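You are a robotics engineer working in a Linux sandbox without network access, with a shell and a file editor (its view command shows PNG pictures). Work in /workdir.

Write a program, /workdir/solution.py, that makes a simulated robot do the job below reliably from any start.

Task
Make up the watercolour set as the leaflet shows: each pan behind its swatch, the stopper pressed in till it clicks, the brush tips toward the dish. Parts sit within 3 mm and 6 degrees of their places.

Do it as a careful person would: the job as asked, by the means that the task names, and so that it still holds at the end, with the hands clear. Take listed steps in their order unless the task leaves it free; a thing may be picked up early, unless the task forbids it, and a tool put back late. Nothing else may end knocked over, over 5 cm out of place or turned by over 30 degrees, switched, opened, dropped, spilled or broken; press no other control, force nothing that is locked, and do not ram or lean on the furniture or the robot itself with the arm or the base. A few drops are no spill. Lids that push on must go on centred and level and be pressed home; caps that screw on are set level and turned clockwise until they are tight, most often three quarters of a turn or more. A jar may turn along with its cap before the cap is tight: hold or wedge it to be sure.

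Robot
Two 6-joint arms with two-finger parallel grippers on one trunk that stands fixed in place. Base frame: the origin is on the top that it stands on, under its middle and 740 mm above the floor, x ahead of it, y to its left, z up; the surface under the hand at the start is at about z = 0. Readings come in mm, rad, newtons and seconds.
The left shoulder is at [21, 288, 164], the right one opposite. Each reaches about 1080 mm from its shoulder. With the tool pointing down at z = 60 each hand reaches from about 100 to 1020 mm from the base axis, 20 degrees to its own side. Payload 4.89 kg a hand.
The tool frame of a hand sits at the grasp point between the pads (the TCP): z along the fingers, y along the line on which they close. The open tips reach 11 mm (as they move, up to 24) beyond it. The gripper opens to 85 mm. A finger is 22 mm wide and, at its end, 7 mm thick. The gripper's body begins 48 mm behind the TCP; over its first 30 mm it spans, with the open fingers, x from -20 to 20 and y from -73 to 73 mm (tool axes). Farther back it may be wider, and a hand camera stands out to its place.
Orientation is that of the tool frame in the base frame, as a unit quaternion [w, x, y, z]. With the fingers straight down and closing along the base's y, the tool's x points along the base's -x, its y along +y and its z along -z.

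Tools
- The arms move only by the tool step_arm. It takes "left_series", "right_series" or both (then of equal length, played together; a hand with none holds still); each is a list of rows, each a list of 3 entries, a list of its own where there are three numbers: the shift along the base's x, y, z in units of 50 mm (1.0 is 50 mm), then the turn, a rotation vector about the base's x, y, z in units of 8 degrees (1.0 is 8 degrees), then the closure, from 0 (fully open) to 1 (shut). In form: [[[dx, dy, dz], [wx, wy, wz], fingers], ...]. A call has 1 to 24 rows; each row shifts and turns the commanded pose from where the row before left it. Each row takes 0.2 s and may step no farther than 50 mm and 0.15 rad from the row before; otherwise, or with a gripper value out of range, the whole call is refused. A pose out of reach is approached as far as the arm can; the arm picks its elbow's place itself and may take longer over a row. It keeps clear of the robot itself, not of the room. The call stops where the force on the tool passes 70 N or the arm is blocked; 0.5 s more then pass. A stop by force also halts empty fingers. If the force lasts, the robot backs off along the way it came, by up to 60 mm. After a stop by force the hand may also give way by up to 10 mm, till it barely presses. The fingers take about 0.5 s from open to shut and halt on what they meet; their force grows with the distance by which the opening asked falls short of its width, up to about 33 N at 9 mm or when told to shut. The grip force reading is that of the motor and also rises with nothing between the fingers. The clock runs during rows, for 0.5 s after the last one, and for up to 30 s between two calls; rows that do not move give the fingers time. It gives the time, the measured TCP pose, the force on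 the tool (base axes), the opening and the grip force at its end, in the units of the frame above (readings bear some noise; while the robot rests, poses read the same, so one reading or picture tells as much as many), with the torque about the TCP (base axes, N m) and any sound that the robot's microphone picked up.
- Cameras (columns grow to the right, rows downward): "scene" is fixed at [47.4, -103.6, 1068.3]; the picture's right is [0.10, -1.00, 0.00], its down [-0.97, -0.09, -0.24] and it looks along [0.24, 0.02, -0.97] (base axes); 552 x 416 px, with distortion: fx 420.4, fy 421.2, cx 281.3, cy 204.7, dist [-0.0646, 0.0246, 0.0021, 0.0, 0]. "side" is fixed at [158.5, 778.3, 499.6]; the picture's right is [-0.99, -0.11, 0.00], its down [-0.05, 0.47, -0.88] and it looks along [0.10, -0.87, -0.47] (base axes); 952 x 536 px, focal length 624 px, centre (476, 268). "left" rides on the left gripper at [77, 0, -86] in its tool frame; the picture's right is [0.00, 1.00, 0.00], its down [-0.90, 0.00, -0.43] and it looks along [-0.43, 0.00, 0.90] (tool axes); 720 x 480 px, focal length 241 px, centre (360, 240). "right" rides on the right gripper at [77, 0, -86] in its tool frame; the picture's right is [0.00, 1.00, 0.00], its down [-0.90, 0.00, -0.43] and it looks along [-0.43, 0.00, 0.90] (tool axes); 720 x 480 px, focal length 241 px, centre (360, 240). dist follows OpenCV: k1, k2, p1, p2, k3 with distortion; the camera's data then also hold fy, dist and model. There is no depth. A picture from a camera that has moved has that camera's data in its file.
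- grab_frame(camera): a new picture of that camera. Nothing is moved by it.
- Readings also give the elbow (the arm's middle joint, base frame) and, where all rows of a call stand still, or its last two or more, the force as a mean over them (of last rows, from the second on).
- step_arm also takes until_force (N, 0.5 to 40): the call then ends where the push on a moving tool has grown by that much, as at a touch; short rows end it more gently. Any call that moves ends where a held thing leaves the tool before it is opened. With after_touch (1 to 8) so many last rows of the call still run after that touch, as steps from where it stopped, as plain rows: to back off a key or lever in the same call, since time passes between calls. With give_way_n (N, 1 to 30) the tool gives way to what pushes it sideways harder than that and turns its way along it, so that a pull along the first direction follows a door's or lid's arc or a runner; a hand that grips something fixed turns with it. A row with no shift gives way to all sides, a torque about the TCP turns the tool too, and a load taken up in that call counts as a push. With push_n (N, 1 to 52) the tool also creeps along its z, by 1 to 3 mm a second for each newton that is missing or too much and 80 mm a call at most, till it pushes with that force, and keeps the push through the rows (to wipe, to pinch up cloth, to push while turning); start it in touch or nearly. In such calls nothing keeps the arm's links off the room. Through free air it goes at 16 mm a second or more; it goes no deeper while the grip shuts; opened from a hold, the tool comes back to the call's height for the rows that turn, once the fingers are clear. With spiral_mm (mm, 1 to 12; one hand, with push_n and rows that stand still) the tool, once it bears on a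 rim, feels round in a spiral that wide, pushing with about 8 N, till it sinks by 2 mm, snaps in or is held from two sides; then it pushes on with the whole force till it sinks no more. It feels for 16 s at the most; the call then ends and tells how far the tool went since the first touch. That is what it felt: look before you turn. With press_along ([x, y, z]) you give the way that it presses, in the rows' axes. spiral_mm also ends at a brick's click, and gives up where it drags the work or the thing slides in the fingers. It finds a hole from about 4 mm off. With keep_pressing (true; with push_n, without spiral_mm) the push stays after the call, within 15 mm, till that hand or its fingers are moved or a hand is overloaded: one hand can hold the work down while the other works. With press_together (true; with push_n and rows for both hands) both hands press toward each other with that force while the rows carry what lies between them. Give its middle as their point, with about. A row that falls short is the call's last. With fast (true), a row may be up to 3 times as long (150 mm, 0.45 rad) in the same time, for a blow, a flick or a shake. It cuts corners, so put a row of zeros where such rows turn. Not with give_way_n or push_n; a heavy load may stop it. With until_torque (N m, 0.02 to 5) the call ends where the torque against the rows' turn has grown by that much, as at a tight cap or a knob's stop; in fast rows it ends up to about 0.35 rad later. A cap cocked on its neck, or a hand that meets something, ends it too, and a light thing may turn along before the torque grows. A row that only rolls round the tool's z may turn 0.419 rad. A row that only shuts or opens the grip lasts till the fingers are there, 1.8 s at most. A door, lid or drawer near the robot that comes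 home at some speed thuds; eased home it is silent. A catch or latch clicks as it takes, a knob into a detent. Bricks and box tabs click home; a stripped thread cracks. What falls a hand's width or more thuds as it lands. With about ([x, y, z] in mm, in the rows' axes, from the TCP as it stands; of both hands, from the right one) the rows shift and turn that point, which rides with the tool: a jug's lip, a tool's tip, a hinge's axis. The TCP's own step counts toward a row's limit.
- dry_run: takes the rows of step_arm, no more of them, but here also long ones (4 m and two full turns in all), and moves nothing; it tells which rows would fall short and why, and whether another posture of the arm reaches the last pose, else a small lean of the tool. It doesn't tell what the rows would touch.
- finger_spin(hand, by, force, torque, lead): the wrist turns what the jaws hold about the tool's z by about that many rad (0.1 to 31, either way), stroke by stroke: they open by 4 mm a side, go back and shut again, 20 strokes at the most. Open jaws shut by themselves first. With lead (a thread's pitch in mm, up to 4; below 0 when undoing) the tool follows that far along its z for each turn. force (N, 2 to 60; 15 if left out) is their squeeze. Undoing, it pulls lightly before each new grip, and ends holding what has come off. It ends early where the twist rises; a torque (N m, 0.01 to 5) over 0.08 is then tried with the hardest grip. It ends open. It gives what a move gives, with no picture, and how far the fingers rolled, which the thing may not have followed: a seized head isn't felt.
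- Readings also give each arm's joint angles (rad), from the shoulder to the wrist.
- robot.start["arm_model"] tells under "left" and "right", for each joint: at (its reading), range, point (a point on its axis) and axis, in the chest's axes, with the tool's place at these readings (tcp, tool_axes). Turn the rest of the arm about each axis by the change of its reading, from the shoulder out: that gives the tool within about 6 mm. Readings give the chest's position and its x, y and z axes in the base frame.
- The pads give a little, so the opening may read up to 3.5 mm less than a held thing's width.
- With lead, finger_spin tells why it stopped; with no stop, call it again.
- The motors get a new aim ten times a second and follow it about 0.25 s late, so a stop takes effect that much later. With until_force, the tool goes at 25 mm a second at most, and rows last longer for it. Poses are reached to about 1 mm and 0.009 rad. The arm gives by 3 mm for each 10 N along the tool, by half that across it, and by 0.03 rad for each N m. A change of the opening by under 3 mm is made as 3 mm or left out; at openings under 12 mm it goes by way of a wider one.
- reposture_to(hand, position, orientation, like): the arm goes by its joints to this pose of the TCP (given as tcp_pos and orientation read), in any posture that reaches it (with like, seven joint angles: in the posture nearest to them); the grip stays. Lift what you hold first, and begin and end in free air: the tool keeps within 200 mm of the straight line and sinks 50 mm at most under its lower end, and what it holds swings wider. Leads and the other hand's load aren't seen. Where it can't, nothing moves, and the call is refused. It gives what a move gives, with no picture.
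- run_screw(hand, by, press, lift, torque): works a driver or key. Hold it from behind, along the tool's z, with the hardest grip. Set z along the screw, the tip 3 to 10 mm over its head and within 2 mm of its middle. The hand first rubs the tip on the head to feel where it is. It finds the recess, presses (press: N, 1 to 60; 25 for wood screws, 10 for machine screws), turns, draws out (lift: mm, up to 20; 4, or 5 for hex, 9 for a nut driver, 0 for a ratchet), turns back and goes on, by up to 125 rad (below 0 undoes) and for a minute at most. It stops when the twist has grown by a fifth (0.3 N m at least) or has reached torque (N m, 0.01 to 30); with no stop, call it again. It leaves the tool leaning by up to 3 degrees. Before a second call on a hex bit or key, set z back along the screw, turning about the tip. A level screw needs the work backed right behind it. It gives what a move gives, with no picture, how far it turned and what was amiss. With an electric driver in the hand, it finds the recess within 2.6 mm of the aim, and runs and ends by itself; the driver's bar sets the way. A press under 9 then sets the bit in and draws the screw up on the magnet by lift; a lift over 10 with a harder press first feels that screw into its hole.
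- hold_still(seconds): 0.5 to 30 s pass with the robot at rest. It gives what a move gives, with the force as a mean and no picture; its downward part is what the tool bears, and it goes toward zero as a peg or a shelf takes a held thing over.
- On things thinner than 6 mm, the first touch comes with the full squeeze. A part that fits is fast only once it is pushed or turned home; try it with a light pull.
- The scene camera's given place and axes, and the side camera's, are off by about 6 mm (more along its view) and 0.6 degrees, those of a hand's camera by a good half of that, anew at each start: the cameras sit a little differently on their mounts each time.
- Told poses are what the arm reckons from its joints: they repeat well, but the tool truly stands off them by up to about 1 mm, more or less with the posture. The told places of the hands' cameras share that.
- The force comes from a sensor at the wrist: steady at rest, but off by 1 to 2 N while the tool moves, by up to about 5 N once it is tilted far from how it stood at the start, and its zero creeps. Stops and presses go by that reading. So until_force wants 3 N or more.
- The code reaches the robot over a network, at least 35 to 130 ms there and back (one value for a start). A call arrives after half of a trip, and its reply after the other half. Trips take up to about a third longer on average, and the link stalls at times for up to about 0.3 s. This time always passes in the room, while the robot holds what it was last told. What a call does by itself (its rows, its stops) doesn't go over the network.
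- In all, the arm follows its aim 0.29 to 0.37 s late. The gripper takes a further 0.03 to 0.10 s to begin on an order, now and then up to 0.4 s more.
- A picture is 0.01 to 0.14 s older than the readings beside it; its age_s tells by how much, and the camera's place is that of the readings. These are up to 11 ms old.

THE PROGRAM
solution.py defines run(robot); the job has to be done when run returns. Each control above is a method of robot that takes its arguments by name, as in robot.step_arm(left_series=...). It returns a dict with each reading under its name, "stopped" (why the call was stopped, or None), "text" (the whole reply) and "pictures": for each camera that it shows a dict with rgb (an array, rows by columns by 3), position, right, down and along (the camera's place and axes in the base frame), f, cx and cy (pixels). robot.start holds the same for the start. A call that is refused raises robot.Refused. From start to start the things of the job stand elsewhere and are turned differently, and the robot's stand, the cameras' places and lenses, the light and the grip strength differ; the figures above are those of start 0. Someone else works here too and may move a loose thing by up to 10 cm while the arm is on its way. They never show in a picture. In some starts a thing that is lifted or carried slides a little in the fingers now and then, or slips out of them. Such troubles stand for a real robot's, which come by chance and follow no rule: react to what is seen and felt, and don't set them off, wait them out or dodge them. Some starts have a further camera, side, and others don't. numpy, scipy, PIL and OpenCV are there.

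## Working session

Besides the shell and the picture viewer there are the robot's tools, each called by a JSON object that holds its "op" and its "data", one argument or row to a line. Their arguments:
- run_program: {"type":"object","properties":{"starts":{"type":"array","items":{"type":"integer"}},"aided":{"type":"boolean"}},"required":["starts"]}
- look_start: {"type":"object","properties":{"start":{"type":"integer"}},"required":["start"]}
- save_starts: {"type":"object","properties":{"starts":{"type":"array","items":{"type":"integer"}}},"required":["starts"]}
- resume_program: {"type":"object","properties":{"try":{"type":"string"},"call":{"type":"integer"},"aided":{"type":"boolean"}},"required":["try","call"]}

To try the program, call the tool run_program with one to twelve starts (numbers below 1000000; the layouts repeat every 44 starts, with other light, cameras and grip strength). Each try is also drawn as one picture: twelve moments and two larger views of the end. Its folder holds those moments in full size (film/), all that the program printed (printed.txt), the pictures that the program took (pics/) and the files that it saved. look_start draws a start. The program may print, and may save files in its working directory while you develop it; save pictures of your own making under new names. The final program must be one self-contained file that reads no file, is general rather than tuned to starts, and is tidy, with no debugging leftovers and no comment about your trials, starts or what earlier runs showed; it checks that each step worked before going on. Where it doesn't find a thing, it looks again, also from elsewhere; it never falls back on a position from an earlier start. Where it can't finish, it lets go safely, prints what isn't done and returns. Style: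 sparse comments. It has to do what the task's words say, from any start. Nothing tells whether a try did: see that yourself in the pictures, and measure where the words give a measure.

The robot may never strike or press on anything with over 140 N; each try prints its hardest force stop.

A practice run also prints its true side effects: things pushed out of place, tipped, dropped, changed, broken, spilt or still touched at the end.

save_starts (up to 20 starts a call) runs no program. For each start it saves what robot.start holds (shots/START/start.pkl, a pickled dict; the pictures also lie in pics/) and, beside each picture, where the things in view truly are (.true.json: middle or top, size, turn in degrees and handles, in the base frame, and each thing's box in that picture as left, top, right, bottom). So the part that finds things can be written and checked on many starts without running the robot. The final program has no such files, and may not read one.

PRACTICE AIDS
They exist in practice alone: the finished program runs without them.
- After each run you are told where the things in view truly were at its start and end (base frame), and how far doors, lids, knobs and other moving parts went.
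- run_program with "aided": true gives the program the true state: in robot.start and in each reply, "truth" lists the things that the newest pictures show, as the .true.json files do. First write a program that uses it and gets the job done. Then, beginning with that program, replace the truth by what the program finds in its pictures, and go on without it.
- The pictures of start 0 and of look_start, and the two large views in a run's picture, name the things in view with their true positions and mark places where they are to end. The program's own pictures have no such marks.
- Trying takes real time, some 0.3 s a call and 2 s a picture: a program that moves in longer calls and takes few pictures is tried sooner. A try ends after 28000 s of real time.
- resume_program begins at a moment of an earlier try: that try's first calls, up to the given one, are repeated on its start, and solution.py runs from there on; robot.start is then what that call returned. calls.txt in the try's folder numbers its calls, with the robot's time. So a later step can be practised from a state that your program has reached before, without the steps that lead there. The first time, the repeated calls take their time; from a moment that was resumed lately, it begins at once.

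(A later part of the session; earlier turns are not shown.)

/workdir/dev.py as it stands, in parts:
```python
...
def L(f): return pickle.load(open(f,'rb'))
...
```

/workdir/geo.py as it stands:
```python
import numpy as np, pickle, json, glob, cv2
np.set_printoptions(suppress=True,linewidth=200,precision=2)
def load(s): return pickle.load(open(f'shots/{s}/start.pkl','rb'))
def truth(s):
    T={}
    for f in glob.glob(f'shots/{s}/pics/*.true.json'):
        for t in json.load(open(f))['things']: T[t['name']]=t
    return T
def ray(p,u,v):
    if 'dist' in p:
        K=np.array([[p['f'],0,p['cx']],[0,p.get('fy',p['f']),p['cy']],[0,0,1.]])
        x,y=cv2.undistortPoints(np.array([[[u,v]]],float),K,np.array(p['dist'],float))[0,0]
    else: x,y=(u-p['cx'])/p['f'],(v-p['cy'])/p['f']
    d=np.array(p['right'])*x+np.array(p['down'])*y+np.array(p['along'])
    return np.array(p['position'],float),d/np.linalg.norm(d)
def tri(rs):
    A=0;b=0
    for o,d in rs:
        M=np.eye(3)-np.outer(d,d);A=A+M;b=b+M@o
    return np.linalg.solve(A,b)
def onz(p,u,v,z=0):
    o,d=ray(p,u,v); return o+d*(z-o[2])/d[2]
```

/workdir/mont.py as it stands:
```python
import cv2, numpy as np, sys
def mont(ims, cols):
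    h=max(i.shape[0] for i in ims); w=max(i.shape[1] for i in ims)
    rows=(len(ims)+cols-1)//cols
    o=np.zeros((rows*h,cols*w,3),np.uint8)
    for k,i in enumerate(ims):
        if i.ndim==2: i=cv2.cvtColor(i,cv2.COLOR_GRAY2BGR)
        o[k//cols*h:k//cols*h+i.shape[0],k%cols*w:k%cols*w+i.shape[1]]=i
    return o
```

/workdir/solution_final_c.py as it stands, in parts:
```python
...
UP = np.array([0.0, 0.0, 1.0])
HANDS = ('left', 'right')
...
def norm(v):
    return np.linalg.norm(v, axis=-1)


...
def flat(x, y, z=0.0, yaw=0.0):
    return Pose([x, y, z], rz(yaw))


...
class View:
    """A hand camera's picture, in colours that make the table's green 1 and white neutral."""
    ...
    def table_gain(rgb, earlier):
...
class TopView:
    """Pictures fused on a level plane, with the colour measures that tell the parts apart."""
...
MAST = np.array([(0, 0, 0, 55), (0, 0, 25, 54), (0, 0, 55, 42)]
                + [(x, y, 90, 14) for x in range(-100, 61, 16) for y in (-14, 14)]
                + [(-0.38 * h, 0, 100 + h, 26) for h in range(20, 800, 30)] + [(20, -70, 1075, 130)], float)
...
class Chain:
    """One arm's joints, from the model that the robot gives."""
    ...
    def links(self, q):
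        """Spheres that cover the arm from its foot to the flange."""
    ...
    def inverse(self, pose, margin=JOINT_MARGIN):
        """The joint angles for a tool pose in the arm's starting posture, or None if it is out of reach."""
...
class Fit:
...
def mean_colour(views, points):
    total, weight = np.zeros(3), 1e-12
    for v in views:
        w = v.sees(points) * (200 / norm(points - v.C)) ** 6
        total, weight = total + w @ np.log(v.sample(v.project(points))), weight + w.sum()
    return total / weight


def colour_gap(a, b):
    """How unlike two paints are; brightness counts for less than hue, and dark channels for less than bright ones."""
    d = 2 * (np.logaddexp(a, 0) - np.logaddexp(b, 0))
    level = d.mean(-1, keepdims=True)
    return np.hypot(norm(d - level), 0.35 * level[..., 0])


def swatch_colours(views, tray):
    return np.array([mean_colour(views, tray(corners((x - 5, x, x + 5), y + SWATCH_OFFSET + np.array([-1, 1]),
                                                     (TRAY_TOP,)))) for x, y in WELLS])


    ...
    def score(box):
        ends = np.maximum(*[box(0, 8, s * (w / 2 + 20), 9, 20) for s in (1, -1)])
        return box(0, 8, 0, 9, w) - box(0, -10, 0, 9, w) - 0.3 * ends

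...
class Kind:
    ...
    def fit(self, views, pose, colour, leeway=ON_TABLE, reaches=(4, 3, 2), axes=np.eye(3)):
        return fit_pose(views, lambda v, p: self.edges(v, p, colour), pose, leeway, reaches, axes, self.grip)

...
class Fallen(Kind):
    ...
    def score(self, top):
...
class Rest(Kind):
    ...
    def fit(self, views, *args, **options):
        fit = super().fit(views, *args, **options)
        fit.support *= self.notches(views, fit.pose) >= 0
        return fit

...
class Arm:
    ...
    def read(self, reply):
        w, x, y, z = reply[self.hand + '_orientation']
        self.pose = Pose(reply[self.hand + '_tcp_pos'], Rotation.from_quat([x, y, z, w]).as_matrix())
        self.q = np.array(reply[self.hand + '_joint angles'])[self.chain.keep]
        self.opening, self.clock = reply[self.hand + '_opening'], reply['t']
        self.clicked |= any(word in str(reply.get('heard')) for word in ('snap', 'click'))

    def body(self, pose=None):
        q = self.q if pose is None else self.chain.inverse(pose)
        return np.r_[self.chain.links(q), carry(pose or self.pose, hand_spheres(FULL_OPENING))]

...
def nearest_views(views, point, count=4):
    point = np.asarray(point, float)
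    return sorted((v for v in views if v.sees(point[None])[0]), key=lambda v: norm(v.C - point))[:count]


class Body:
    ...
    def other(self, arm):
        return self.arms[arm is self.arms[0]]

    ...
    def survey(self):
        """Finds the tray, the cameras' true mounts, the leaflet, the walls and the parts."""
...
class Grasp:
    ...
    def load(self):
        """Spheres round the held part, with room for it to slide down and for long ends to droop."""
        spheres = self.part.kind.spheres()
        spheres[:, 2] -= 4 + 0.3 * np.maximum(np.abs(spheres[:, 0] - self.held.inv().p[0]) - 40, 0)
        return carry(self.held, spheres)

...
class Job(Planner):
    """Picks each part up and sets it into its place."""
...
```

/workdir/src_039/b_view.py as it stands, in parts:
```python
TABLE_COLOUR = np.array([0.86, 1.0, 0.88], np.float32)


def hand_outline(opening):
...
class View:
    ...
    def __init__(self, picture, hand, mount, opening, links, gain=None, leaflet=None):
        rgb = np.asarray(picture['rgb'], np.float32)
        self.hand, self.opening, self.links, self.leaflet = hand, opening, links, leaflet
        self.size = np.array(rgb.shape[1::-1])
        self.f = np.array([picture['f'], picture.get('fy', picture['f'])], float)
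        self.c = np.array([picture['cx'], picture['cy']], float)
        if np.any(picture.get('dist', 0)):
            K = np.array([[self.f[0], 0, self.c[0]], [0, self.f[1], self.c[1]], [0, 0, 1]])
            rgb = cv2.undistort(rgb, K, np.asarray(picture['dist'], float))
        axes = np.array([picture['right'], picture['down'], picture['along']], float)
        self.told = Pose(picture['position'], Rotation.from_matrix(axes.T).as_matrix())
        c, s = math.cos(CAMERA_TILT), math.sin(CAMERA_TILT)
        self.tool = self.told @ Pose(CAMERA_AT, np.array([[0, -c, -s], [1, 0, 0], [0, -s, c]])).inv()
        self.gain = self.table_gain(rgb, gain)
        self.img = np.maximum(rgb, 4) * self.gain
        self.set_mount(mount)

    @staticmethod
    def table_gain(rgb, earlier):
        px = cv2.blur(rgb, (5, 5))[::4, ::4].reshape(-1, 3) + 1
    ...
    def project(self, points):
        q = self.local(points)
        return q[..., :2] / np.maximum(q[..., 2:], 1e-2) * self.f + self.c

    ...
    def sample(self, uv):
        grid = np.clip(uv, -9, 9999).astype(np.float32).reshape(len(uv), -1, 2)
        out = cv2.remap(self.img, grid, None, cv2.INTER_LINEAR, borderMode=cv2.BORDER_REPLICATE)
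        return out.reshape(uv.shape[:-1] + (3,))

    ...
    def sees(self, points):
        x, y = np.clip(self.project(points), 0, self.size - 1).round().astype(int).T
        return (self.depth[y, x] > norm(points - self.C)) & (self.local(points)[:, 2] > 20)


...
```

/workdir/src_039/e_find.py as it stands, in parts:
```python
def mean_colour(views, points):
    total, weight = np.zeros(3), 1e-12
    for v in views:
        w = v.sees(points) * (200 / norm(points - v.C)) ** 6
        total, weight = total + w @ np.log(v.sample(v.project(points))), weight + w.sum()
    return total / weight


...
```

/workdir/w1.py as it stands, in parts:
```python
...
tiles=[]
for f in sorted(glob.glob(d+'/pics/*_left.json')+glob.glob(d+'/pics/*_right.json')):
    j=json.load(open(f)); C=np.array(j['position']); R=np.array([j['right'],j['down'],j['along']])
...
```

View /workdir/v/a.png

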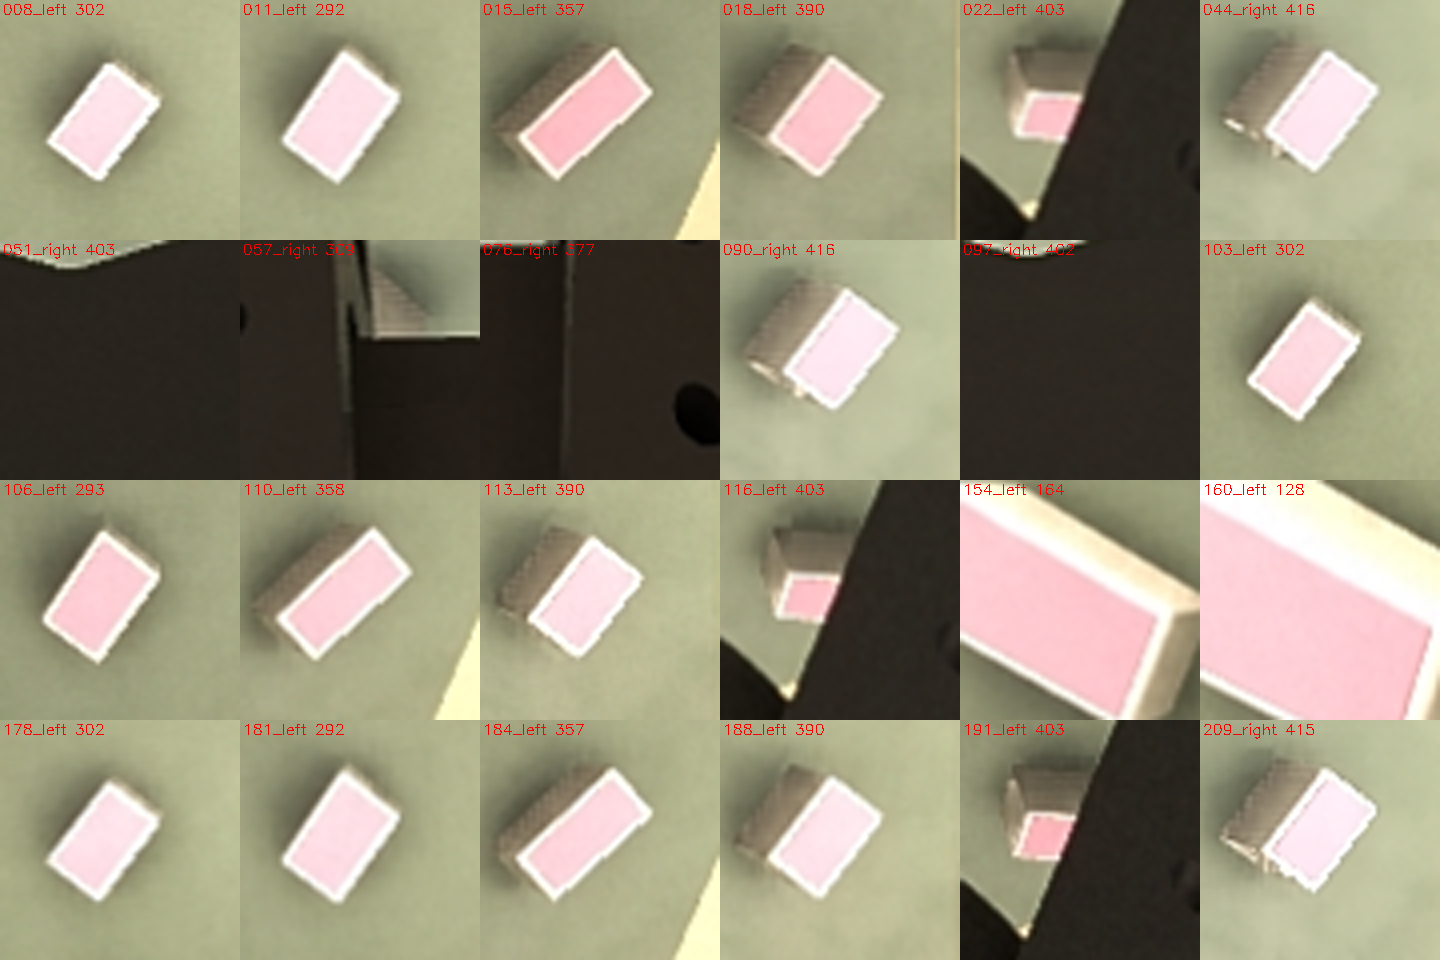

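```bash
cd /workdir && grep -l "take_stock\|survey" u*.py t*.py; cat dev.py; echo ------; cat rp.py; echo -----; ls runs | sed 's/_start.*//' | uniq -c | tr '\n' ' '; echo; ls runs/*/v000.pkl | sed 's/_start.*//' | uniq -c | tr '\n' ' '; nproc; df -h . | tail -1; ls shots | wc -l
```

```text
u22.py
u24.py
u26.py
u3.py
t1.py
t2.py
t9.py
import glob,pickle,sys,time
for f in sorted(glob.glob('/workdir/src/*.py')): exec(compile(open(f).read(),f,'exec'))
import geo
from mont import mont
np.set_printoptions(suppress=True,linewidth=200,precision=2)
def L(f): return pickle.load(open(f,'rb'))
def save(f,im): cv2.imwrite(f,np.clip(im,0,255).astype(np.uint8)[...,::-1] if im.ndim==3 else np.clip(im,0,255).astype(np.uint8))
RUNS={0:'runs/005_start0'}; RUNS.update({s:f'runs/006_start{s}' for s in (1,5,9,11,14,15,19,20,25,30)})
def survey_views(s):
    d=geo.load(s); ch={h:Chain(d['arm_model'][h],d['chest position'],d['chest axes']) for h in HANDS}; V=[]; gain={}
    q={h:ch[h].inverse(Pose([380,400 if h=='left' else -380,330],pointing_down())) for h in HANDS}; park=dict(q)
    for k in range(12):
        h=HANDS[k//6]; p=L(f'{RUNS[s]}/s{k}.pkl'); v=View(p,h,np.zeros(6),85,MAST,gain.get(h)); gain[h]=v.gain
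        qq=dict(park); qq[h]=q[h]=ch[h].inverse(v.tool); v.links=np.r_[ch['left'].links(qq['left']),ch['right'].links(qq['right']),MAST]; V.append(v)
    return V
def cal_views(s):
    V=survey_views(s); p,yaw,m=L('cal.pkl')[s]
    for v in V: v.set_mount(m[v.hand])
    return V,flat(p[0],p[1],0,yaw),m
def img_of(T): return np.clip(T.rgb*120,0,255).astype(np.uint8)[::-1].copy()
def dbg(*a): print(*[round(float(x),2) if isinstance(x,(float,np.floating)) else x for x in a])
def RV(run,k):
    p,h,m,o,l,g,lf=L(glob.glob(f'runs/{run}/v{k:03d}.pkl')[0]); p['rgb']=cv2.imdecode(p['rgb'],1)
    return View(p,h,m,o,l.astype(float),g,None if lf is None else Pose(*lf))
def vis(v): return (255*np.clip(v.img/2.1,0,1)**0.8).astype(np.uint8)
def RS(run,k):
    d=L(glob.glob(f'runs/{run}/s{k:03d}.pkl')[0]); P=lambda t:None if t is None else Pose(*t)
    class R: start=d['start']
    J=Job(R); r=J.room; r.tray,r.leaflet,r.far,r.right,r.stand=P(d['tray']),P(d['leaflet']),d['far'],d['right'],d['stand']
    for p,(a,b,c) in zip(r.parts,d['parts']): p.pose,p.placed,p.colour,p.doubted=P(a),b,c,a is None
    for a,(q,pose,o,pk,m,g) in zip(J.arms,d['arms']): a.q,a.pose,a.aim,a.opening,a.parked,a.mount,a.gain=q,P(pose),P(pose),o,pk,m,g
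    for p,k in zip(r.parts,d.get('lies',[])): p.kind=([p.kind]+p.kind.fallen)[k]
    J.active=J.arms[d['active']]
    return J
def crop(v,P,r_mm,N=400,pts=None):
    c=v.project(np.array(P,float)); r=r_mm*v.f[0]/v.local(np.array(P,float))[2]
    x0,y0=c[0]-r,c[1]-r; S=N/(2*r)
    M=np.array([[S,0,-S*x0],[0,S,-S*y0]])
    im=cv2.warpAffine(vis(v),M,(N,N),flags=cv2.INTER_CUBIC)
    if pts is not None:
        for p in v.project(pts): cv2.circle(im,tuple((M@np.r_[p,1]).round().astype(int)),1,(255,0,0),-1)
    return im
------
from dev import *
import re
def picks(pattern):
    """(run, snapshot, name, key, pre, held, [hover], seated)"""
    out=[]
    for d in sorted(glob.glob('runs/'+pattern)):
        cur=None
        for l in open(d+'/printed.txt'):
            v=re.findall(r'\[v(\d+)\]',l); s=re.findall(r'\[s(\d+)\]',l)
            t=re.sub(r'\[[vs]\d+\] ','',l).strip()
            if v: lastv=int(v[-1])
            if s: lasts=int(s[-1])
            if m:=re.match(r'plan (.*?) (\(.*?\)) ',t):
                cur=dict(run=d[5:],snap=lasts,name=m[1],key=eval(m[2]),pre=None,held=None,hover=[],seated=None,ends=[]); out.append(cur)
            elif cur is None: continue
            elif t.startswith('pre '): cur['pre']=lastv
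            elif t.startswith('held '): cur['held']=lastv
            elif t.startswith('hand '): cur['hover'].append(lastv)
            elif t.startswith('seated '): cur['seated']=lastv
            elif m:=re.match(r'down .*? end \[(.*?)\]',t): cur['ends'].append(np.array(m[1].split(),float))
    return out
def part_of(c):
    J=RS(c['run'],c['snap']); return J,[p for p in J.room.parts if p.name==c['name']][0]
def show(v,kind,pose,colour,r=45,N=400,reach=2):
    e=kind.edges(v,pose,colour); m=match_edges(v,e,pose,reach); miss=m.linearise(pose)[0]
    P=pose([0,0,kind.size[2]/2]); c=v.project(P); rr=r*v.f[0]/v.local(P)[2]; S=N/(2*rr); im=crop(v,P,r,N)
    T=lambda uv:tuple(((uv-c+rr)*S).round().astype(int))
    for p,s in zip(pose(e[:,:3]),v.sees(pose(e[:,:3]))): cv2.circle(im,T(v.project(p)),1,(255,0,0) if s else (0,0,255),-1)
    for uv,k in zip(m.pixels,miss): cv2.circle(im,T(uv),1,(0,255,0) if abs(k)<0.9 else (255,255,0),-1)
    return im
def sheet(ims,n=4,f='v/a.png'):
    ims=list(ims)
    while len(ims)%n: ims.append(ims[0]*0)
    save(f,np.vstack([np.hstack(ims[i:i+n]) for i in range(0,len(ims),n)]))
def lab(im,s): cv2.putText(im,s,(5,18),0,0.55,(255,255,0),2); return im
-----
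      1 003       1 004       1 005      10 006       2 007       2 008       1 009       1 010       6 011       2 012       1 013       8 014       8 015      12 016       6 017       6 018      12 019      12 020      12 021      12 023       1 024      12 025      10 026       1 027       1 028       1 029       1 030      12 031      12 032      12 033      12 034      11 035      11 036       1 037       2 038      12 039      11 040      11 041      11 042 
      1 runs/010       6 runs/011       2 runs/012       1 runs/013       8 runs/014       8 runs/015      12 runs/016       6 runs/017       6 runs/018      12 runs/019      12 runs/020      12 runs/025      10 runs/026      12 runs/031      12 runs/032      12 runs/033       1 runs/037       2 runs/038      12 runs/039 2
/dev/vda        252G   23G   59G  28% /
48
```

```bash
cd /workdir && cat u26.py | head -50; python - <<'E'
import cv2,numpy as np
d='runs/042_start30035/pics/'
ims=[cv2.imread(d+n+'.png') for n in ('008_left','011_left','018_left','044_right')]
cv2.imwrite('v/a.png',np.vstack([np.hstack(ims[:2]),np.hstack(ims[2:])]))
E
```

```text
from rp import *
for run in sys.argv[1:]:
    J=RS(run,0); V=[RV(run,k) for k in range(12)]
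    for v in V: v.leaflet=J.room.leaflet; v.set_mount(J.arms[HANDS.index(v.hand)].mount)
    for p,c in zip(J.room.parts,swatch_colours(V,J.room.tray)): p.colour=c
    for p in J.room.parts: p.pose=None; p.doubted=True
    out=[]; dbg=lambda *a:out.append((a[1],a[-2],a[-1]))
    J.take_stock(V,TABLE,True)
    print(run,[p.name for p in J.room.parts if p.pose is None],min(out,key=lambda o:o[1])[:2],max(out,key=lambda o:o[2])[::2])
```

View /workdir/v/a.png

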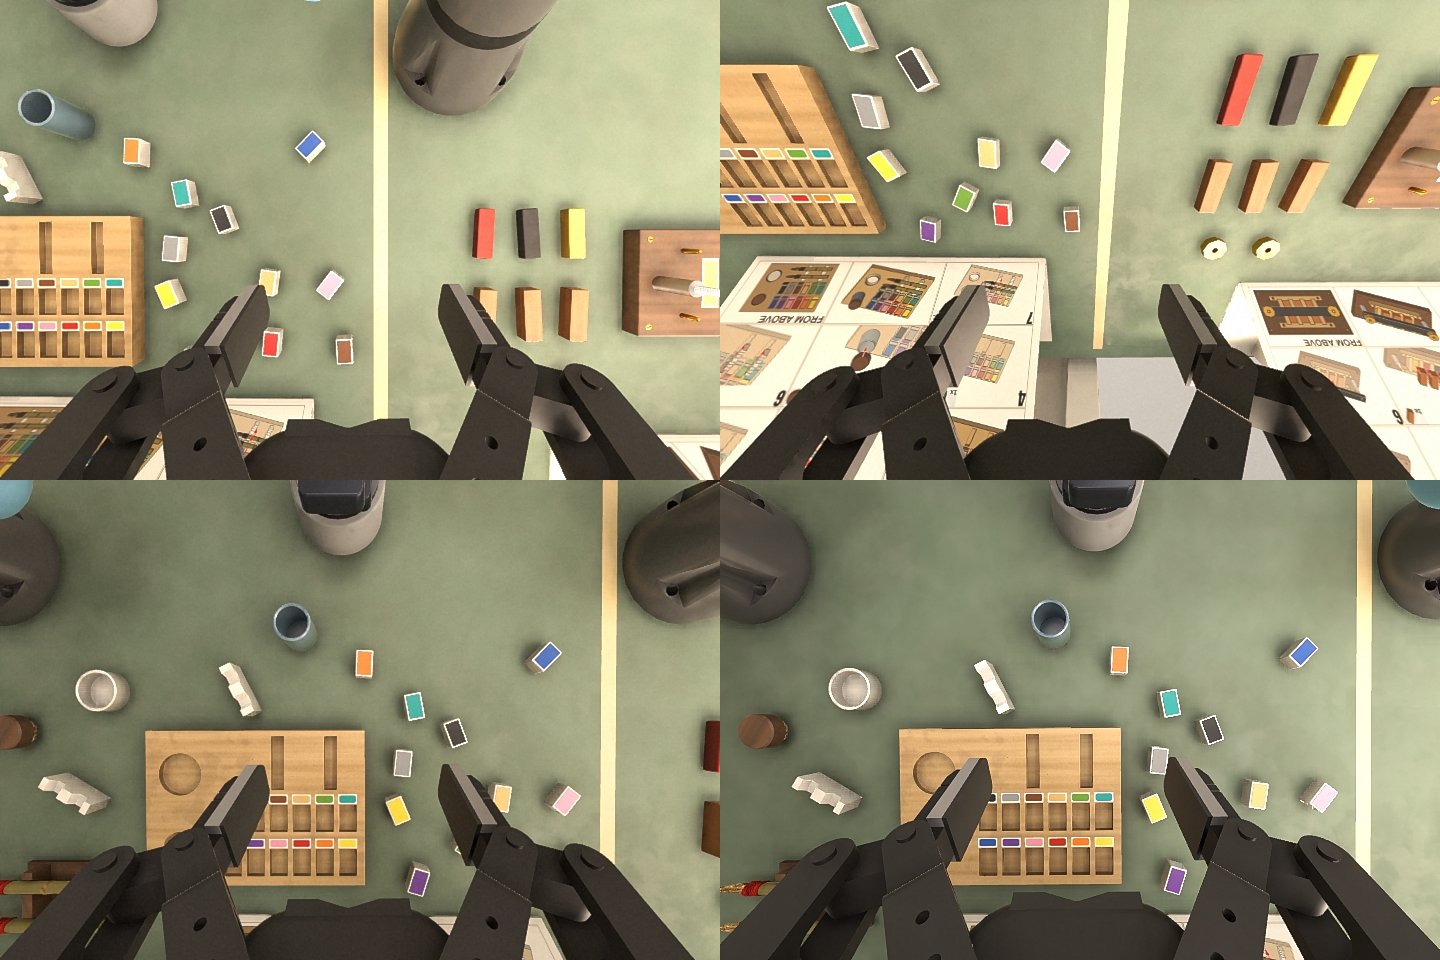

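```bash
cd /workdir && cat > hv.py <<'E'
from rp import *
import json,os
dbg=lambda *a:None
_st=L(glob.glob('runs/039_*/s000.pkl')[0])['start']
def newjob():
    class R: start=_st
    return Job(R)
def pics(run):
    fs=sorted(glob.glob(f'runs/{run}/pics/*_left.json')+glob.glob(f'runs/{run}/pics/*_right.json'))
    return [f for f in fs if not os.path.basename(f).startswith('000')]
def load_views(J,files,expo=1.0,opening=85.2):
    V=[]
    for f in files:
        j=json.load(open(f)); h='left' if f.endswith('left.json') else 'right'; arm=J.arms[HANDS.index(h)]
        rgb=cv2.imread(f[:-4]+'png')[...,::-1]
        j['rgb']=expo(rgb) if callable(expo) else np.clip(rgb*float(expo),0,255).astype(np.uint8)
        v=View(j,h,arm.mount,opening,MAST,arm.gain,J.room.leaflet); arm.gain=v.gain; v.name=os.path.basename(f)[:-5]
        q=arm.chain.inverse(v.tool,-0.1); o=J.other(arm)
        v.links=np.r_[arm.chain.links(q)[:Chain.WRIST.start] if q is not None else MAST,o.body(o.parks[0]),MAST]
        V.append(v)
    return V
def surveyed(run,expo=1.0):
    J=newjob(); V=load_views(J,pics(run)[:12],expo); J.look_round=lambda:V
    J.survey(); return J,V
E
cat > w2.py <<'E'
exec(open('hv.py').read())
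J,V=surveyed('042_start30035')
print([p.name for p in J.room.parts if p.pose is None])
sw=swatch_colours(V,J.room.tray)
T=dict(yellow=(359,68,-67),orange=(185,28,-93),red=(421,194,-95),pink=(348,267,-128),purple=(445,92,-107),blue=(178,242,-135),teal=(236,87,-79),green=(399,150,-122),beige=(345,190,-98),brown=(430,284,-87),grey=(303,73,-96),black=(268,135,-69))
top=TopView(V,(100,-50,520,350),15,1.0); sc,yw=PAN.score(top)
for i,(n,(x,y,a)) in enumerate(T.items()):
    pose=flat(x,y,0,np.radians(a)); near=nearest_views(V,pose(15*UP)); col=mean_colour(near,pose(PAN.paint))
    f=PAN.fit(near,pose,col); ix,iy=int(x-100),int(y+50)
    g=colour_gap(col,sw)
    print(n,'score',sc[iy-3:iy+4,ix-3:ix+4].max().round(2),'fit',round(f.support,2),f.count,f.pose.p,'col',np.exp(col),'sw',np.exp(sw[i]),'gap',g[i].round(2),'min',g.min().round(2),g.argmin(),'miss',(3*(2*g[i]-g.min())).round(2))
print([v.gain*255 for v in V])
E
python w2.py
```

```text
stock yellow pan [359.62  67.23  -0.  ] 112.64 0.0 0.95 0.52
stock red pan [420.75 194.06   0.  ] 84.75 0.0 0.79 0.44
stock purple pan [444.66  91.86   0.  ] 73.04 0.0 0.95 0.18
stock blue pan [177.45 242.22   0.  ] 45.96 0.0 0.88 0.32
stock teal pan [235.27  86.44   0.  ] 100.89 0.0 0.91 0.17
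stock green pan [398.93 149.86  -0.  ] 57.97 0.0 0.83 0.21
stock beige pan [345.3 189.7   0. ] 82.25 0.0 0.8 0.62
stock brown pan [429.94 283.8    0.  ] 92.72 0.0 0.99 0.2
stock black pan [266.93 134.69  -0.  ] 110.69 0.0 0.86 0.31
stock left rest [ 338.38 -316.83   -0.  ] 148.64 0.0 1.0 0.0
stock right rest [ 217.02 -118.49   -0.  ] 116.32 0.0 0.97 0.02
stock dish [ 217.01 -284.82   -0.  ] -0.06 0.0 0.97 0.02
stock pot [147.5  -50.17  -0.  ] 0.15 0.0 0.72 0.14
stock stopper [ 265.5  -391.78   -0.  ] 5.23 0.0 0.95 0.03
stock back brush [ 443.77 -352.35   18.  ] -89.93 0.0 0.94 0.03
stock front brush [ 487.86 -352.34   18.  ] -89.51 0.0 0.86 0.07
['orange pan', 'pink pan', 'grey pan']
yellow score 0.77 fit 0.95 191 [359.62  67.23  -0.  ] col [1.53 1.68 0.64] sw [1.58 1.63 0.49] gap 0.17 min 0.17 0 miss 0.5
orange score 0.74 fit 0.85 171 [185.35  27.33  -0.  ] col [1.56 1.17 0.66] sw [1.59 0.96 0.38] gap 0.29 min 0.21 8 miss 1.09
red score 0.61 fit 0.85 160 [420.16 194.18   0.  ] col [1.45 0.54 0.52] sw [1.36 0.41 0.38] gap 0.1 min 0.1 2 miss 0.3
pink score -0.1 fit 0.92 184 [347.74 266.22   0.  ] col [1.34 1.31 1.52] sw [1.6  1.14 1.36] gap 0.29 min 0.11 10 miss 1.4
purple score 0.68 fit 0.95 191 [444.66  91.86   0.  ] col [0.88 0.62 1.24] sw [0.8  0.53 1.18] gap 0.05 min 0.05 4 miss 0.15
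blue score 0.34 fit 0.88 169 [177.45 242.22   0.  ] col [0.57 0.86 1.51] sw [0.39 0.67 1.29] gap 0.09 min 0.09 5 miss 0.26
teal score 0.64 fit 0.91 182 [235.27  86.44   0.  ] col [0.53 1.36 1.4 ] sw [0.44 1.24 1.27] gap 0.04 min 0.04 6 miss 0.12
green score 0.77 fit 0.83 166 [398.95 149.85  -0.  ] col [0.89 1.31 0.6 ] sw [0.82 1.23 0.52] gap 0.04 min 0.04 7 miss 0.12
beige score 0.24 fit 0.8 150 [345.3 189.7   0. ] col [1.47 1.49 1.09] sw [1.57 1.41 0.92] gap 0.17 min 0.17 8 miss 0.51
brown score 0.76 fit 1.0 200 [429.94 283.81   0.  ] col [0.94 0.69 0.52] sw [0.91 0.62 0.44] gap 0.06 min 0.06 9 miss 0.19
grey score 0.16 fit 0.95 190 [303.61  73.03   0.  ] col [1.2  1.26 1.33] sw [1.1  1.16 1.21] gap 0.03 min 0.03 10 miss 0.1
black score 0.58 fit 0.86 172 [266.94 134.7   -0.  ] col [0.56 0.57 0.59] sw [0.4  0.4  0.41] gap 0.08 min 0.08 11 miss 0.24
[array([1.28, 1.46, 1.64], dtype=float32), array([1.27, 1.45, 1.63], dtype=float32), array([1.61, 1.84, 2.07], dtype=float32), array([1.7 , 1.94, 2.18], dtype=float32), array([1.64, 1.88, 2.11], dtype=float32), array([1.42, 1.63, 1.83], dtype=float32), array([1.91, 2.11, 2.35], dtype=float32), array([2.02, 2.25, 2.5 ], dtype=float32), array([1.79, 1.98, 2.21], dtype=float32), array([1.63, 1.81, 2.01], dtype=float32), array([1.56, 1.73, 1.92], dtype=float32), array([1.67, 1.85, 2.06], dtype=float32)]
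```

```bash
cd /workdir && cat > w3.py <<'E'
exec(open('hv.py').read())
rows=[]
for d in sorted(glob.glob('runs/0[1-4]*')):
    run=d[5:]
    if int(run[:3])<19: continue
    fs=pics(run)[:12]
    if len(fs)<12: continue
    g={}; Ls=[]
    for f in fs:
        h=f.split('_')[-1]; rgb=cv2.imread(f[:-4]+'png')[...,::-1].astype(np.float32)
        g[h]=View.table_gain(rgb,g.get(h)); Ls.append(g[h]*255)
    Ls=np.array(Ls); rows.append((Ls.min(),run,Ls[0],Ls.min(1)))
rows.sort(key=lambda r:r[0])
for r in rows[:14]: print(round(float(r[0]),2),*r[1:])
print(len(rows),np.percentile([r[0] for r in rows],[0,2,5,10,25,50,75,100]))
pickle.dump([r[1] for r in rows],open('bright.pkl','wb'))
E
time python w3.py
```

```text
1.27 042_start30035 [1.28 1.46 1.64] [1.28 1.27 1.61 1.7  1.64 1.42 1.91 2.02 1.79 1.63 1.56 1.67]
1.3 021_start43 [1.3  1.43 1.6 ] [1.3  1.47 1.65 1.66 1.44 1.54 1.95 2.18 1.95 1.77 1.75 1.86]
1.45 023_start4038 [1.87 2.05 2.25] [1.87 1.91 2.11 2.09 2.01 2.34 1.75 1.89 1.85 1.59 1.45 1.61]
1.51 026_start8109 [1.8  1.87 1.98] [1.8  1.94 2.02 2.1  2.05 2.1  1.75 1.92 1.64 1.66 1.51 1.61]
1.56 042_start30034 [1.56 1.71 1.85] [1.56 1.76 1.91 1.78 1.88 1.71 2.36 2.92 2.42 2.26 2.12 2.3 ]
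1.6 026_start8104 [1.67 1.78 1.9 ] [1.67 1.6  1.81 1.83 1.92 1.92 1.96 2.24 2.1  1.93 1.91 1.99]
1.6 041_start30028 [1.6  1.72 1.81] [1.6  1.61 1.74 1.81 2.04 1.87 2.12 2.34 2.12 2.07 1.83 1.84]
1.6 031_start9010 [1.61 1.78 1.93] [1.61 1.6  1.67 1.76 1.77 1.77 2.15 2.32 1.98 1.78 2.03 1.97]
1.61 025_start8004 [1.78 1.9  2.01] [1.78 1.61 1.99 1.99 2.05 2.14 2.29 2.26 2.27 1.97 1.89 1.89]
1.63 020_start67 [1.92 2.02 2.2 ] [1.92 1.63 2.29 2.15 2.12 2.08 2.4  2.79 2.26 2.11 1.96 2.2 ]
1.63 026_start8101 [1.63 1.73 1.82] [1.63 1.81 1.82 1.82 1.8  1.89 2.75 2.91 2.66 2.5  2.56 2.4 ]
1.64 034_start20022 [1.64 1.8  1.93] [1.64 1.82 1.76 1.91 1.96 1.86 2.03 2.62 2.12 2.12 1.99 1.92]
1.65 021_start42 [1.65 1.8  2.03] [1.65 1.65 1.82 1.7  1.82 1.7  1.92 2.21 2.04 1.68 1.79 1.8 ]
1.66 026_start8108 [2.09 2.27 2.49] [2.09 1.82 2.07 1.94 2.22 2.2  1.75 2.04 1.94 1.74 1.66 1.7 ]
189 [1.27 1.55 1.63 1.72 1.86 2.03 2.22 2.7 ]
real	0m35.278s
user	0m32.179s
sys	0m1.262s
```

```bash
cd /workdir && cp -r src src_040 && cat > w4.py <<'E'
# survey under forced exposure: python w4.py <target clip level or 0> <n runs> [stride offset]
exec(open('hv.py').read())
target=float(sys.argv[1]); runs=L('bright.pkl'); runs=eval('runs['+sys.argv[2]+']')
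ref=L('ref_survey.pkl') if os.path.exists('ref_survey.pkl') else {}
def level(run):
    g={}; Ls=[]
    for f in pics(run)[:12]:
        h=f.split('_')[-1]; g[h]=View.table_gain(cv2.imread(f[:-4]+'png')[...,::-1].astype(np.float32),g.get(h)); Ls.append(g[h].min()*255)
    return min(Ls)
bad=0; worst=[]
for run in runs:
    log=[]; dbg=lambda *a:log.append(a)
    f=max(1,level(run)/target) if target else 1
    try: J,V=surveyed(run,f)
    except Exception as e: print(run,'EXC',e); bad+=1; continue
    r=J.room; res=dict(tray=(r.tray.p,r.tray.yaw),leaf=None if r.leaflet is None else (r.leaflet.p,r.leaflet.yaw),far=r.far,right=r.right,parts={p.name:None if p.pose is None else p.pose.p for p in r.parts})
    if not target and run not in ref: ref[run]=res
    R=ref[run]; msg=[]
    dt=norm(res['tray'][0]-R['tray'][0])
    if dt>0.7: msg.append(f'tray {dt:.1f}')
    if res['leaf'] is None or norm(res['leaf'][0]-R['leaf'][0])>4: msg.append(f"leaf {res['leaf']} {R['leaf']}")
    if abs(res['far']-R['far'])>10 or abs(res['right']-R['right'])>10: msg.append(f"bounds {res['far']-R['far']} {res['right']-R['right']}")
    for n,p in res['parts'].items():
        if p is None: msg.append('-'+n)
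        else:
            same=[q for m,q in R['parts'].items() if q is not None and (m==n or n.split()[-1]==m.split()[-1]!='pan')]
            if not same: msg.append(f'+{n}{p[:2].round()}')
            elif min(norm(p-q) for q in same)>3: msg.append(f'WRONG {n} {p[:2].round()}')
    st=[a for a in log if a[0]=='stock']; hi=max((a for a in st),key=lambda a:a[-1]); lo=min(st,key=lambda a:a[-2]); worst.append((hi[-1],lo[-2]))
    bad+=bool(msg); print(run,round(float(f),2),msg,'| cost',hi[1],round(hi[-1],2),'| q',lo[1],round(lo[-2],2),flush=True)
if not target: pickle.dump({**(L('ref_survey.pkl') if os.path.exists('ref_survey.pkl') else {}),**ref},open('ref_survey.pkl','wb'))
print('bad',bad,'of',len(runs),'mean worst',np.mean(worst,0))
E
export OMP_NUM_THREADS=1 OPENBLAS_NUM_THREADS=1
time (python w4.py 0 ':16' > o1.txt & python w4.py 0 '16::8' > o2.txt; wait); cat o1.txt o2.txt
```

```text
stock yellow pan [359.62  67.23  -0.  ] 112.64 0.0 0.95 0.52
stock red pan [420.75 194.06   0.  ] 84.75 0.0 0.79 0.44
stock purple pan [444.66  91.86   0.  ] 73.04 0.0 0.95 0.18
stock blue pan [177.45 242.22   0.  ] 45.96 0.0 0.88 0.32
stock teal pan [235.27  86.44   0.  ] 100.89 0.0 0.91 0.17
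stock green pan [398.93 149.86  -0.  ] 57.97 0.0 0.83 0.21
stock beige pan [345.3 189.7   0. ] 82.25 0.0 0.8 0.62
stock brown pan [429.94 283.8    0.  ] 92.72 0.0 0.99 0.2
stock black pan [266.93 134.69  -0.  ] 110.69 0.0 0.86 0.31
stock left rest [ 338.38 -316.83   -0.  ] 148.64 0.0 1.0 0.0
stock right rest [ 217.02 -118.49   -0.  ] 116.32 0.0 0.97 0.02
stock dish [ 217.01 -284.82   -0.  ] -0.06 0.0 0.97 0.02
stock pot [147.5  -50.17  -0.  ] 0.15 0.0 0.72 0.14
stock stopper [ 265.5  -391.78   -0.  ] 5.23 0.0 0.95 0.03
stock back brush [ 443.77 -352.35   18.  ] -89.93 0.0 0.94 0.03
stock front brush [ 487.86 -352.34   18.  ] -89.51 0.0 0.86 0.07
stock yellow pan [342.6  163.79   0.  ] 81.59 0.0 1.0 0.25
stock orange pan [191.2  228.67   0.  ] 113.41 0.0 0.99 0.51
stock red pan [474.68 268.77   0.  ] 91.33 0.0 0.98 0.28
stock purple pan [487.07 103.6   -0.  ] 93.18 0.0 1.0 0.14
stock blue pan [283.84 229.95  -0.  ] 46.63 0.0 1.0 0.18
stock teal pan [431.35 182.62   0.  ] 107.4 0.0 0.99 0.11
stock green pan [410.05 276.15  -0.  ] 55.69 0.0 1.0 0.14
stock beige pan [287.25 300.24   0.  ] 92.55 0.0 1.0 0.21
stock brown pan [357.32 332.87   0.  ] 122.9 0.0 1.0 0.1
stock grey pan [230.46 143.53   0.  ] 81.34 0.0 1.0 0.16
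stock black pan [355.07 223.77   0.  ] 87.95 0.0 0.98 0.15
stock left rest [221.4   74.51   0.  ] 146.06 0.0 1.0 0.0
stock right rest [ 160.45 -160.55    0.  ] 141.6 0.0 0.99 0.0
stock dish [ 194.15 -240.54   -0.  ] 0.46 0.0 0.98 0.01
stock pot [ 297.14 -177.19   -0.  ] 0.08 0.0 0.96 0.02
stock stopper [ 391.82 -320.72    0.  ] 6.38 0.0 0.94 0.03
stock back brush [ 443.3  -250.66   18.  ] -90.14 0.0 0.97 0.01
stock front brush [ 487.24 -250.99   18.  ] -90.07 0.0 0.92 0.04Traceback (most recent call last):
  File "/workdir/w4.py", line 29, in <module>
    st=[a for a in log if a[0]=='stock']; hi=max((a for a in st),key=lambda a:a[-1]); lo=min(st,key=lambda a:a[-2]); worst.append((hi[-1],lo[-2]))
                                             ~~~^^^^^^^^^^^^^^^^^^^^^^^^^^^^^^^^^^^^
ValueError: max() iterable argument is empty
Traceback (most recent call last):
  File "/workdir/w4.py", line 29, in <module>
    st=[a for a in log if a[0]=='stock']; hi=max((a for a in st),key=lambda a:a[-1]); lo=min(st,key=lambda a:a[-2]); worst.append((hi[-1],lo[-2]))
                                             ~~~^^^^^^^^^^^^^^^^^^^^^^^^^^^^^^^^^^^^
ValueError: max() iterable argument is empty

real	0m17.539s
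user	0m31.921s
sys	0m2.126s
```

```bash
cd /workdir && python - <<'E'
s=open('hv.py').read()
s=s.replace("from rp import *\nimport json,os\n","import json,os\nexec(open('dev.py').read().replace('/workdir/src/','/workdir/'+os.environ.get('SRC','src')+'/'))\nexec(open('rp.py').read().replace('from dev import *',''))\n")
open('hv.py','w').write(s)
E
export OMP_NUM_THREADS=1 OPENBLAS_NUM_THREADS=1
time (python w4.py 0 ':16' > o1.txt & python w4.py 0 '16::8' > o2.txt; wait); cat o1.txt o2.txt
```

```text
042_start30035 1.0 ['-orange pan', '-pink pan', '-grey pan'] | cost beige pan 0.62 | q pot 0.72
021_start43 1.0 ['-grey pan'] | cost pink pan 0.47 | q front brush 0.95
023_start4038 1.0 [] | cost red pan 0.33 | q pot 0.89
026_start8109 1.0 [] | cost red pan 0.29 | q pot 0.92
042_start30034 1.0 ['-pink pan'] | cost orange pan 0.42 | q front brush 0.97
026_start8104 1.0 [] | cost pink pan 0.42 | q pot 0.85
041_start30028 1.0 [] | cost yellow pan 0.53 | q stopper 0.92
031_start9010 1.0 [] | cost pink pan 0.34 | q front brush 0.91
025_start8004 1.0 [] | cost yellow pan 0.41 | q front brush 0.93
020_start67 1.0 [] | cost pink pan 0.39 | q stopper 0.94
026_start8101 1.0 [] | cost blue pan 0.46 | q blue pan 0.89
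034_start20022 1.0 [] | cost pink pan 0.35 | q front brush 0.91
021_start42 1.0 [] | cost orange pan 0.47 | q pot 0.82
026_start8108 1.0 [] | cost red pan 0.23 | q front brush 0.91
034_start20024 1.0 ['-pink pan'] | cost red pan 0.25 | q front brush 0.88
041_start30021 1.0 [] | cost red pan 0.32 | q front brush 0.94
bad 4 of 16 mean worst [0.39 0.9 ]
042_start30031 1.0 ['-pink pan'] | cost orange pan 0.51 | q front brush 0.92
034_start20030 1.0 [] | cost red pan 0.26 | q blue pan 0.82
023_start7011 1.0 [] | cost brown pan 0.27 | q front brush 0.9
041_start30029 1.0 [] | cost orange pan 0.32 | q front brush 0.84
039_start20055 1.0 [] | cost red pan 0.2 | q stopper 0.92
036_start20046 1.0 [] | cost red pan 0.24 | q pot 0.86
035_start20041 1.0 [] | cost red pan 0.23 | q pot 0.88
036_start20043 1.0 [] | cost orange pan 0.3 | q stopper 0.94
031_start9006 1.0 [] | cost red pan 0.3 | q front brush 0.84
033_start9021 1.0 [] | cost teal pan 0.25 | q stopper 0.95
036_start20049 1.0 [] | cost red pan 0.33 | q dish 0.84
042_start30033 1.0 [] | cost red pan 0.25 | q right rest 0.95
039_start20056 1.0 [] | cost red pan 0.42 | q red pan 0.86
021_start32 1.0 [] | cost red pan 0.31 | q stopper 0.89
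025_start8008 1.0 [] | cost red pan 0.26 | q front brush 0.93
019_start47 1.0 [] | cost red pan 0.24 | q red pan 0.92
040_start30009 1.0 [] | cost blue pan 0.29 | q right rest 0.89
032_start9015 1.0 [] | cost red pan 0.24 | q stopper 0.84
039_start20063 1.0 [] | cost orange pan 0.2 | q stopper 0.91
026_start8102 1.0 [] | cost red pan 0.41 | q pot 0.68
026_start8107 1.0 [] | cost red pan 0.33 | q pot 0.74
037_start20052 1.0 [] | cost red pan 0.24 | q front brush 0.89
bad 1 of 22 mean worst [0.29 0.87]
real	5m13.566s
user	9m27.133s
sys	0m15.020s
```

```bash
cd /workdir && cat ed.py; python - <<'E'
import re
def sub(f,a,b):
    s=open(f).read(); assert s.count(a)==1,(f,a,s.count(a)); open(f,'w').write(s.replace(a,b))
sub('src/b_view.py',"""        self.img = np.maximum(rgb, 4) * self.gain
""","""        self.img = np.maximum(rgb, 4) * self.gain
        # A burnt-out channel counts as no darker than the others, so that white stays neutral in strong light.
        brightest = np.maximum.reduce(cv2.split(self.img))[..., None]
        self.img += np.clip((rgb - BURNT) / 12 + 0.5, 0, 1) * (brightest - self.img)
""")
sub('src/b_view.py',"""TABLE_COLOUR = np.array([0.86, 1.0, 0.88], np.float32)
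""","""TABLE_COLOUR = np.array([0.86, 1.0, 0.88], np.float32)
BURNT = 246
""")
sub('src/e_find.py',"""    total, weight = np.zeros(3), 1e-12
    for v in views:
        w = v.sees(points) * (200 / norm(points - v.C)) ** 6
        total, weight = total + w @ np.log(v.sample(v.project(points))), weight + w.sum()
    return total / weight
""","""    \"\"\"The log of the colour at some points. Where a channel is burnt out, it only tells the least that it can be.\"\"\"
    total, weight, least = np.zeros(3), np.full(3, 1e-12), np.full(3, -9.0)
    for v in views:
        seen = points[v.sees(points)]
        if len(seen):
            rgb = v.sample(v.project(seen))
            burnt, w = np.median(rgb, 0) > BURNT * v.gain, ((200 / norm(seen - v.C)) ** 6).sum()
            colour = np.log(rgb).mean(0)
            total, weight = total + w * colour, weight + w
            least = np.where(burnt, np.maximum(least, colour), least)
    return np.maximum(total / weight, least)
""")
E
sed -i 's/^exec(open(.hv.py.).read())/&/' w2.py; python w2.py
```

```text
def sub(f,a,b):
    f='/workdir/src/'+f if '/' not in f else f
    s=open(f).read(); assert s.count(a)==1,(f,a,s.count(a)); open(f,'w').write(s.replace(a,b))
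def between(f,a,b,new):
    f='/workdir/src/'+f if '/' not in f else f
    s=open(f).read(); assert s.count(a)==1,(f,a,s.count(a)); i=s.index(a); j=len(s) if b is None else s.index(b,i)
    open(f,'w').write(s[:i]+new+s[j:])
['yellow pan', 'orange pan', 'red pan']
yellow score 0.8 fit 0.94 189 [359.62  67.24  -0.  ] col [1.73 1.7  0.64] sw [2.24 2.24 0.49] gap 0.45 min 0.41 8 miss 1.47
orange score 0.8 fit 0.86 173 [185.33  27.32  -0.  ] col [1.67 1.17 0.66] sw [2.01 0.96 0.38] gap 0.45 min 0.11 8 miss 2.38
red score 0.74 fit 0.82 155 [420.16 194.16   0.  ] col [1.55 0.54 0.52] sw [2.   0.41 0.38] gap 0.41 min 0.41 2 miss 1.22
pink score 0.11 fit 0.92 184 [347.76 266.21   0.  ] col [1.76 1.31 1.52] sw [2.06 1.14 1.36] gap 0.29 min 0.29 3 miss 0.86
purple score 0.8 fit 0.95 191 [444.65  91.86   0.  ] col [0.88 0.62 1.24] sw [0.8  0.53 1.18] gap 0.05 min 0.05 4 miss 0.15
blue score 0.5 fit 0.88 170 [177.47 242.18   0.  ] col [0.57 0.86 1.51] sw [0.39 0.67 1.29] gap 0.09 min 0.09 5 miss 0.26
teal score 0.78 fit 0.91 182 [235.27  86.46   0.  ] col [0.53 1.36 1.4 ] sw [0.44 1.24 1.27] gap 0.04 min 0.04 6 miss 0.12
green score 0.8 fit 0.83 166 [398.94 149.85  -0.  ] col [0.89 1.31 0.6 ] sw [0.82 1.23 0.52] gap 0.04 min 0.04 7 miss 0.12
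beige score 0.37 fit 0.85 160 [345.22 189.68   0.  ] col [1.61 1.49 1.09] sw [2.04 1.41 0.92] gap 0.35 min 0.31 9 miss 1.16
brown score 0.8 fit 1.0 200 [429.94 283.8    0.  ] col [0.94 0.69 0.52] sw [0.91 0.62 0.44] gap 0.06 min 0.06 9 miss 0.19
grey score 0.41 fit 0.95 190 [303.63  73.03   0.  ] col [1.2  1.26 1.33] sw [1.1  1.16 1.21] gap 0.03 min 0.03 10 miss 0.1
black score 0.75 fit 0.86 173 [266.95 134.71  -0.  ] col [0.56 0.57 0.59] sw [0.4  0.4  0.41] gap 0.08 min 0.08 11 miss 0.24
[array([1.28, 1.46, 1.64], dtype=float32), array([1.27, 1.45, 1.63], dtype=float32), array([1.61, 1.84, 2.07], dtype=float32), array([1.7 , 1.94, 2.18], dtype=float32), array([1.64, 1.88, 2.11], dtype=float32), array([1.42, 1.63, 1.83], dtype=float32), array([1.91, 2.11, 2.35], dtype=float32), array([2.02, 2.25, 2.5 ], dtype=float32), array([1.79, 1.98, 2.21], dtype=float32), array([1.63, 1.81, 2.01], dtype=float32), array([1.56, 1.73, 1.92], dtype=float32), array([1.67, 1.85, 2.06], dtype=float32)]
```

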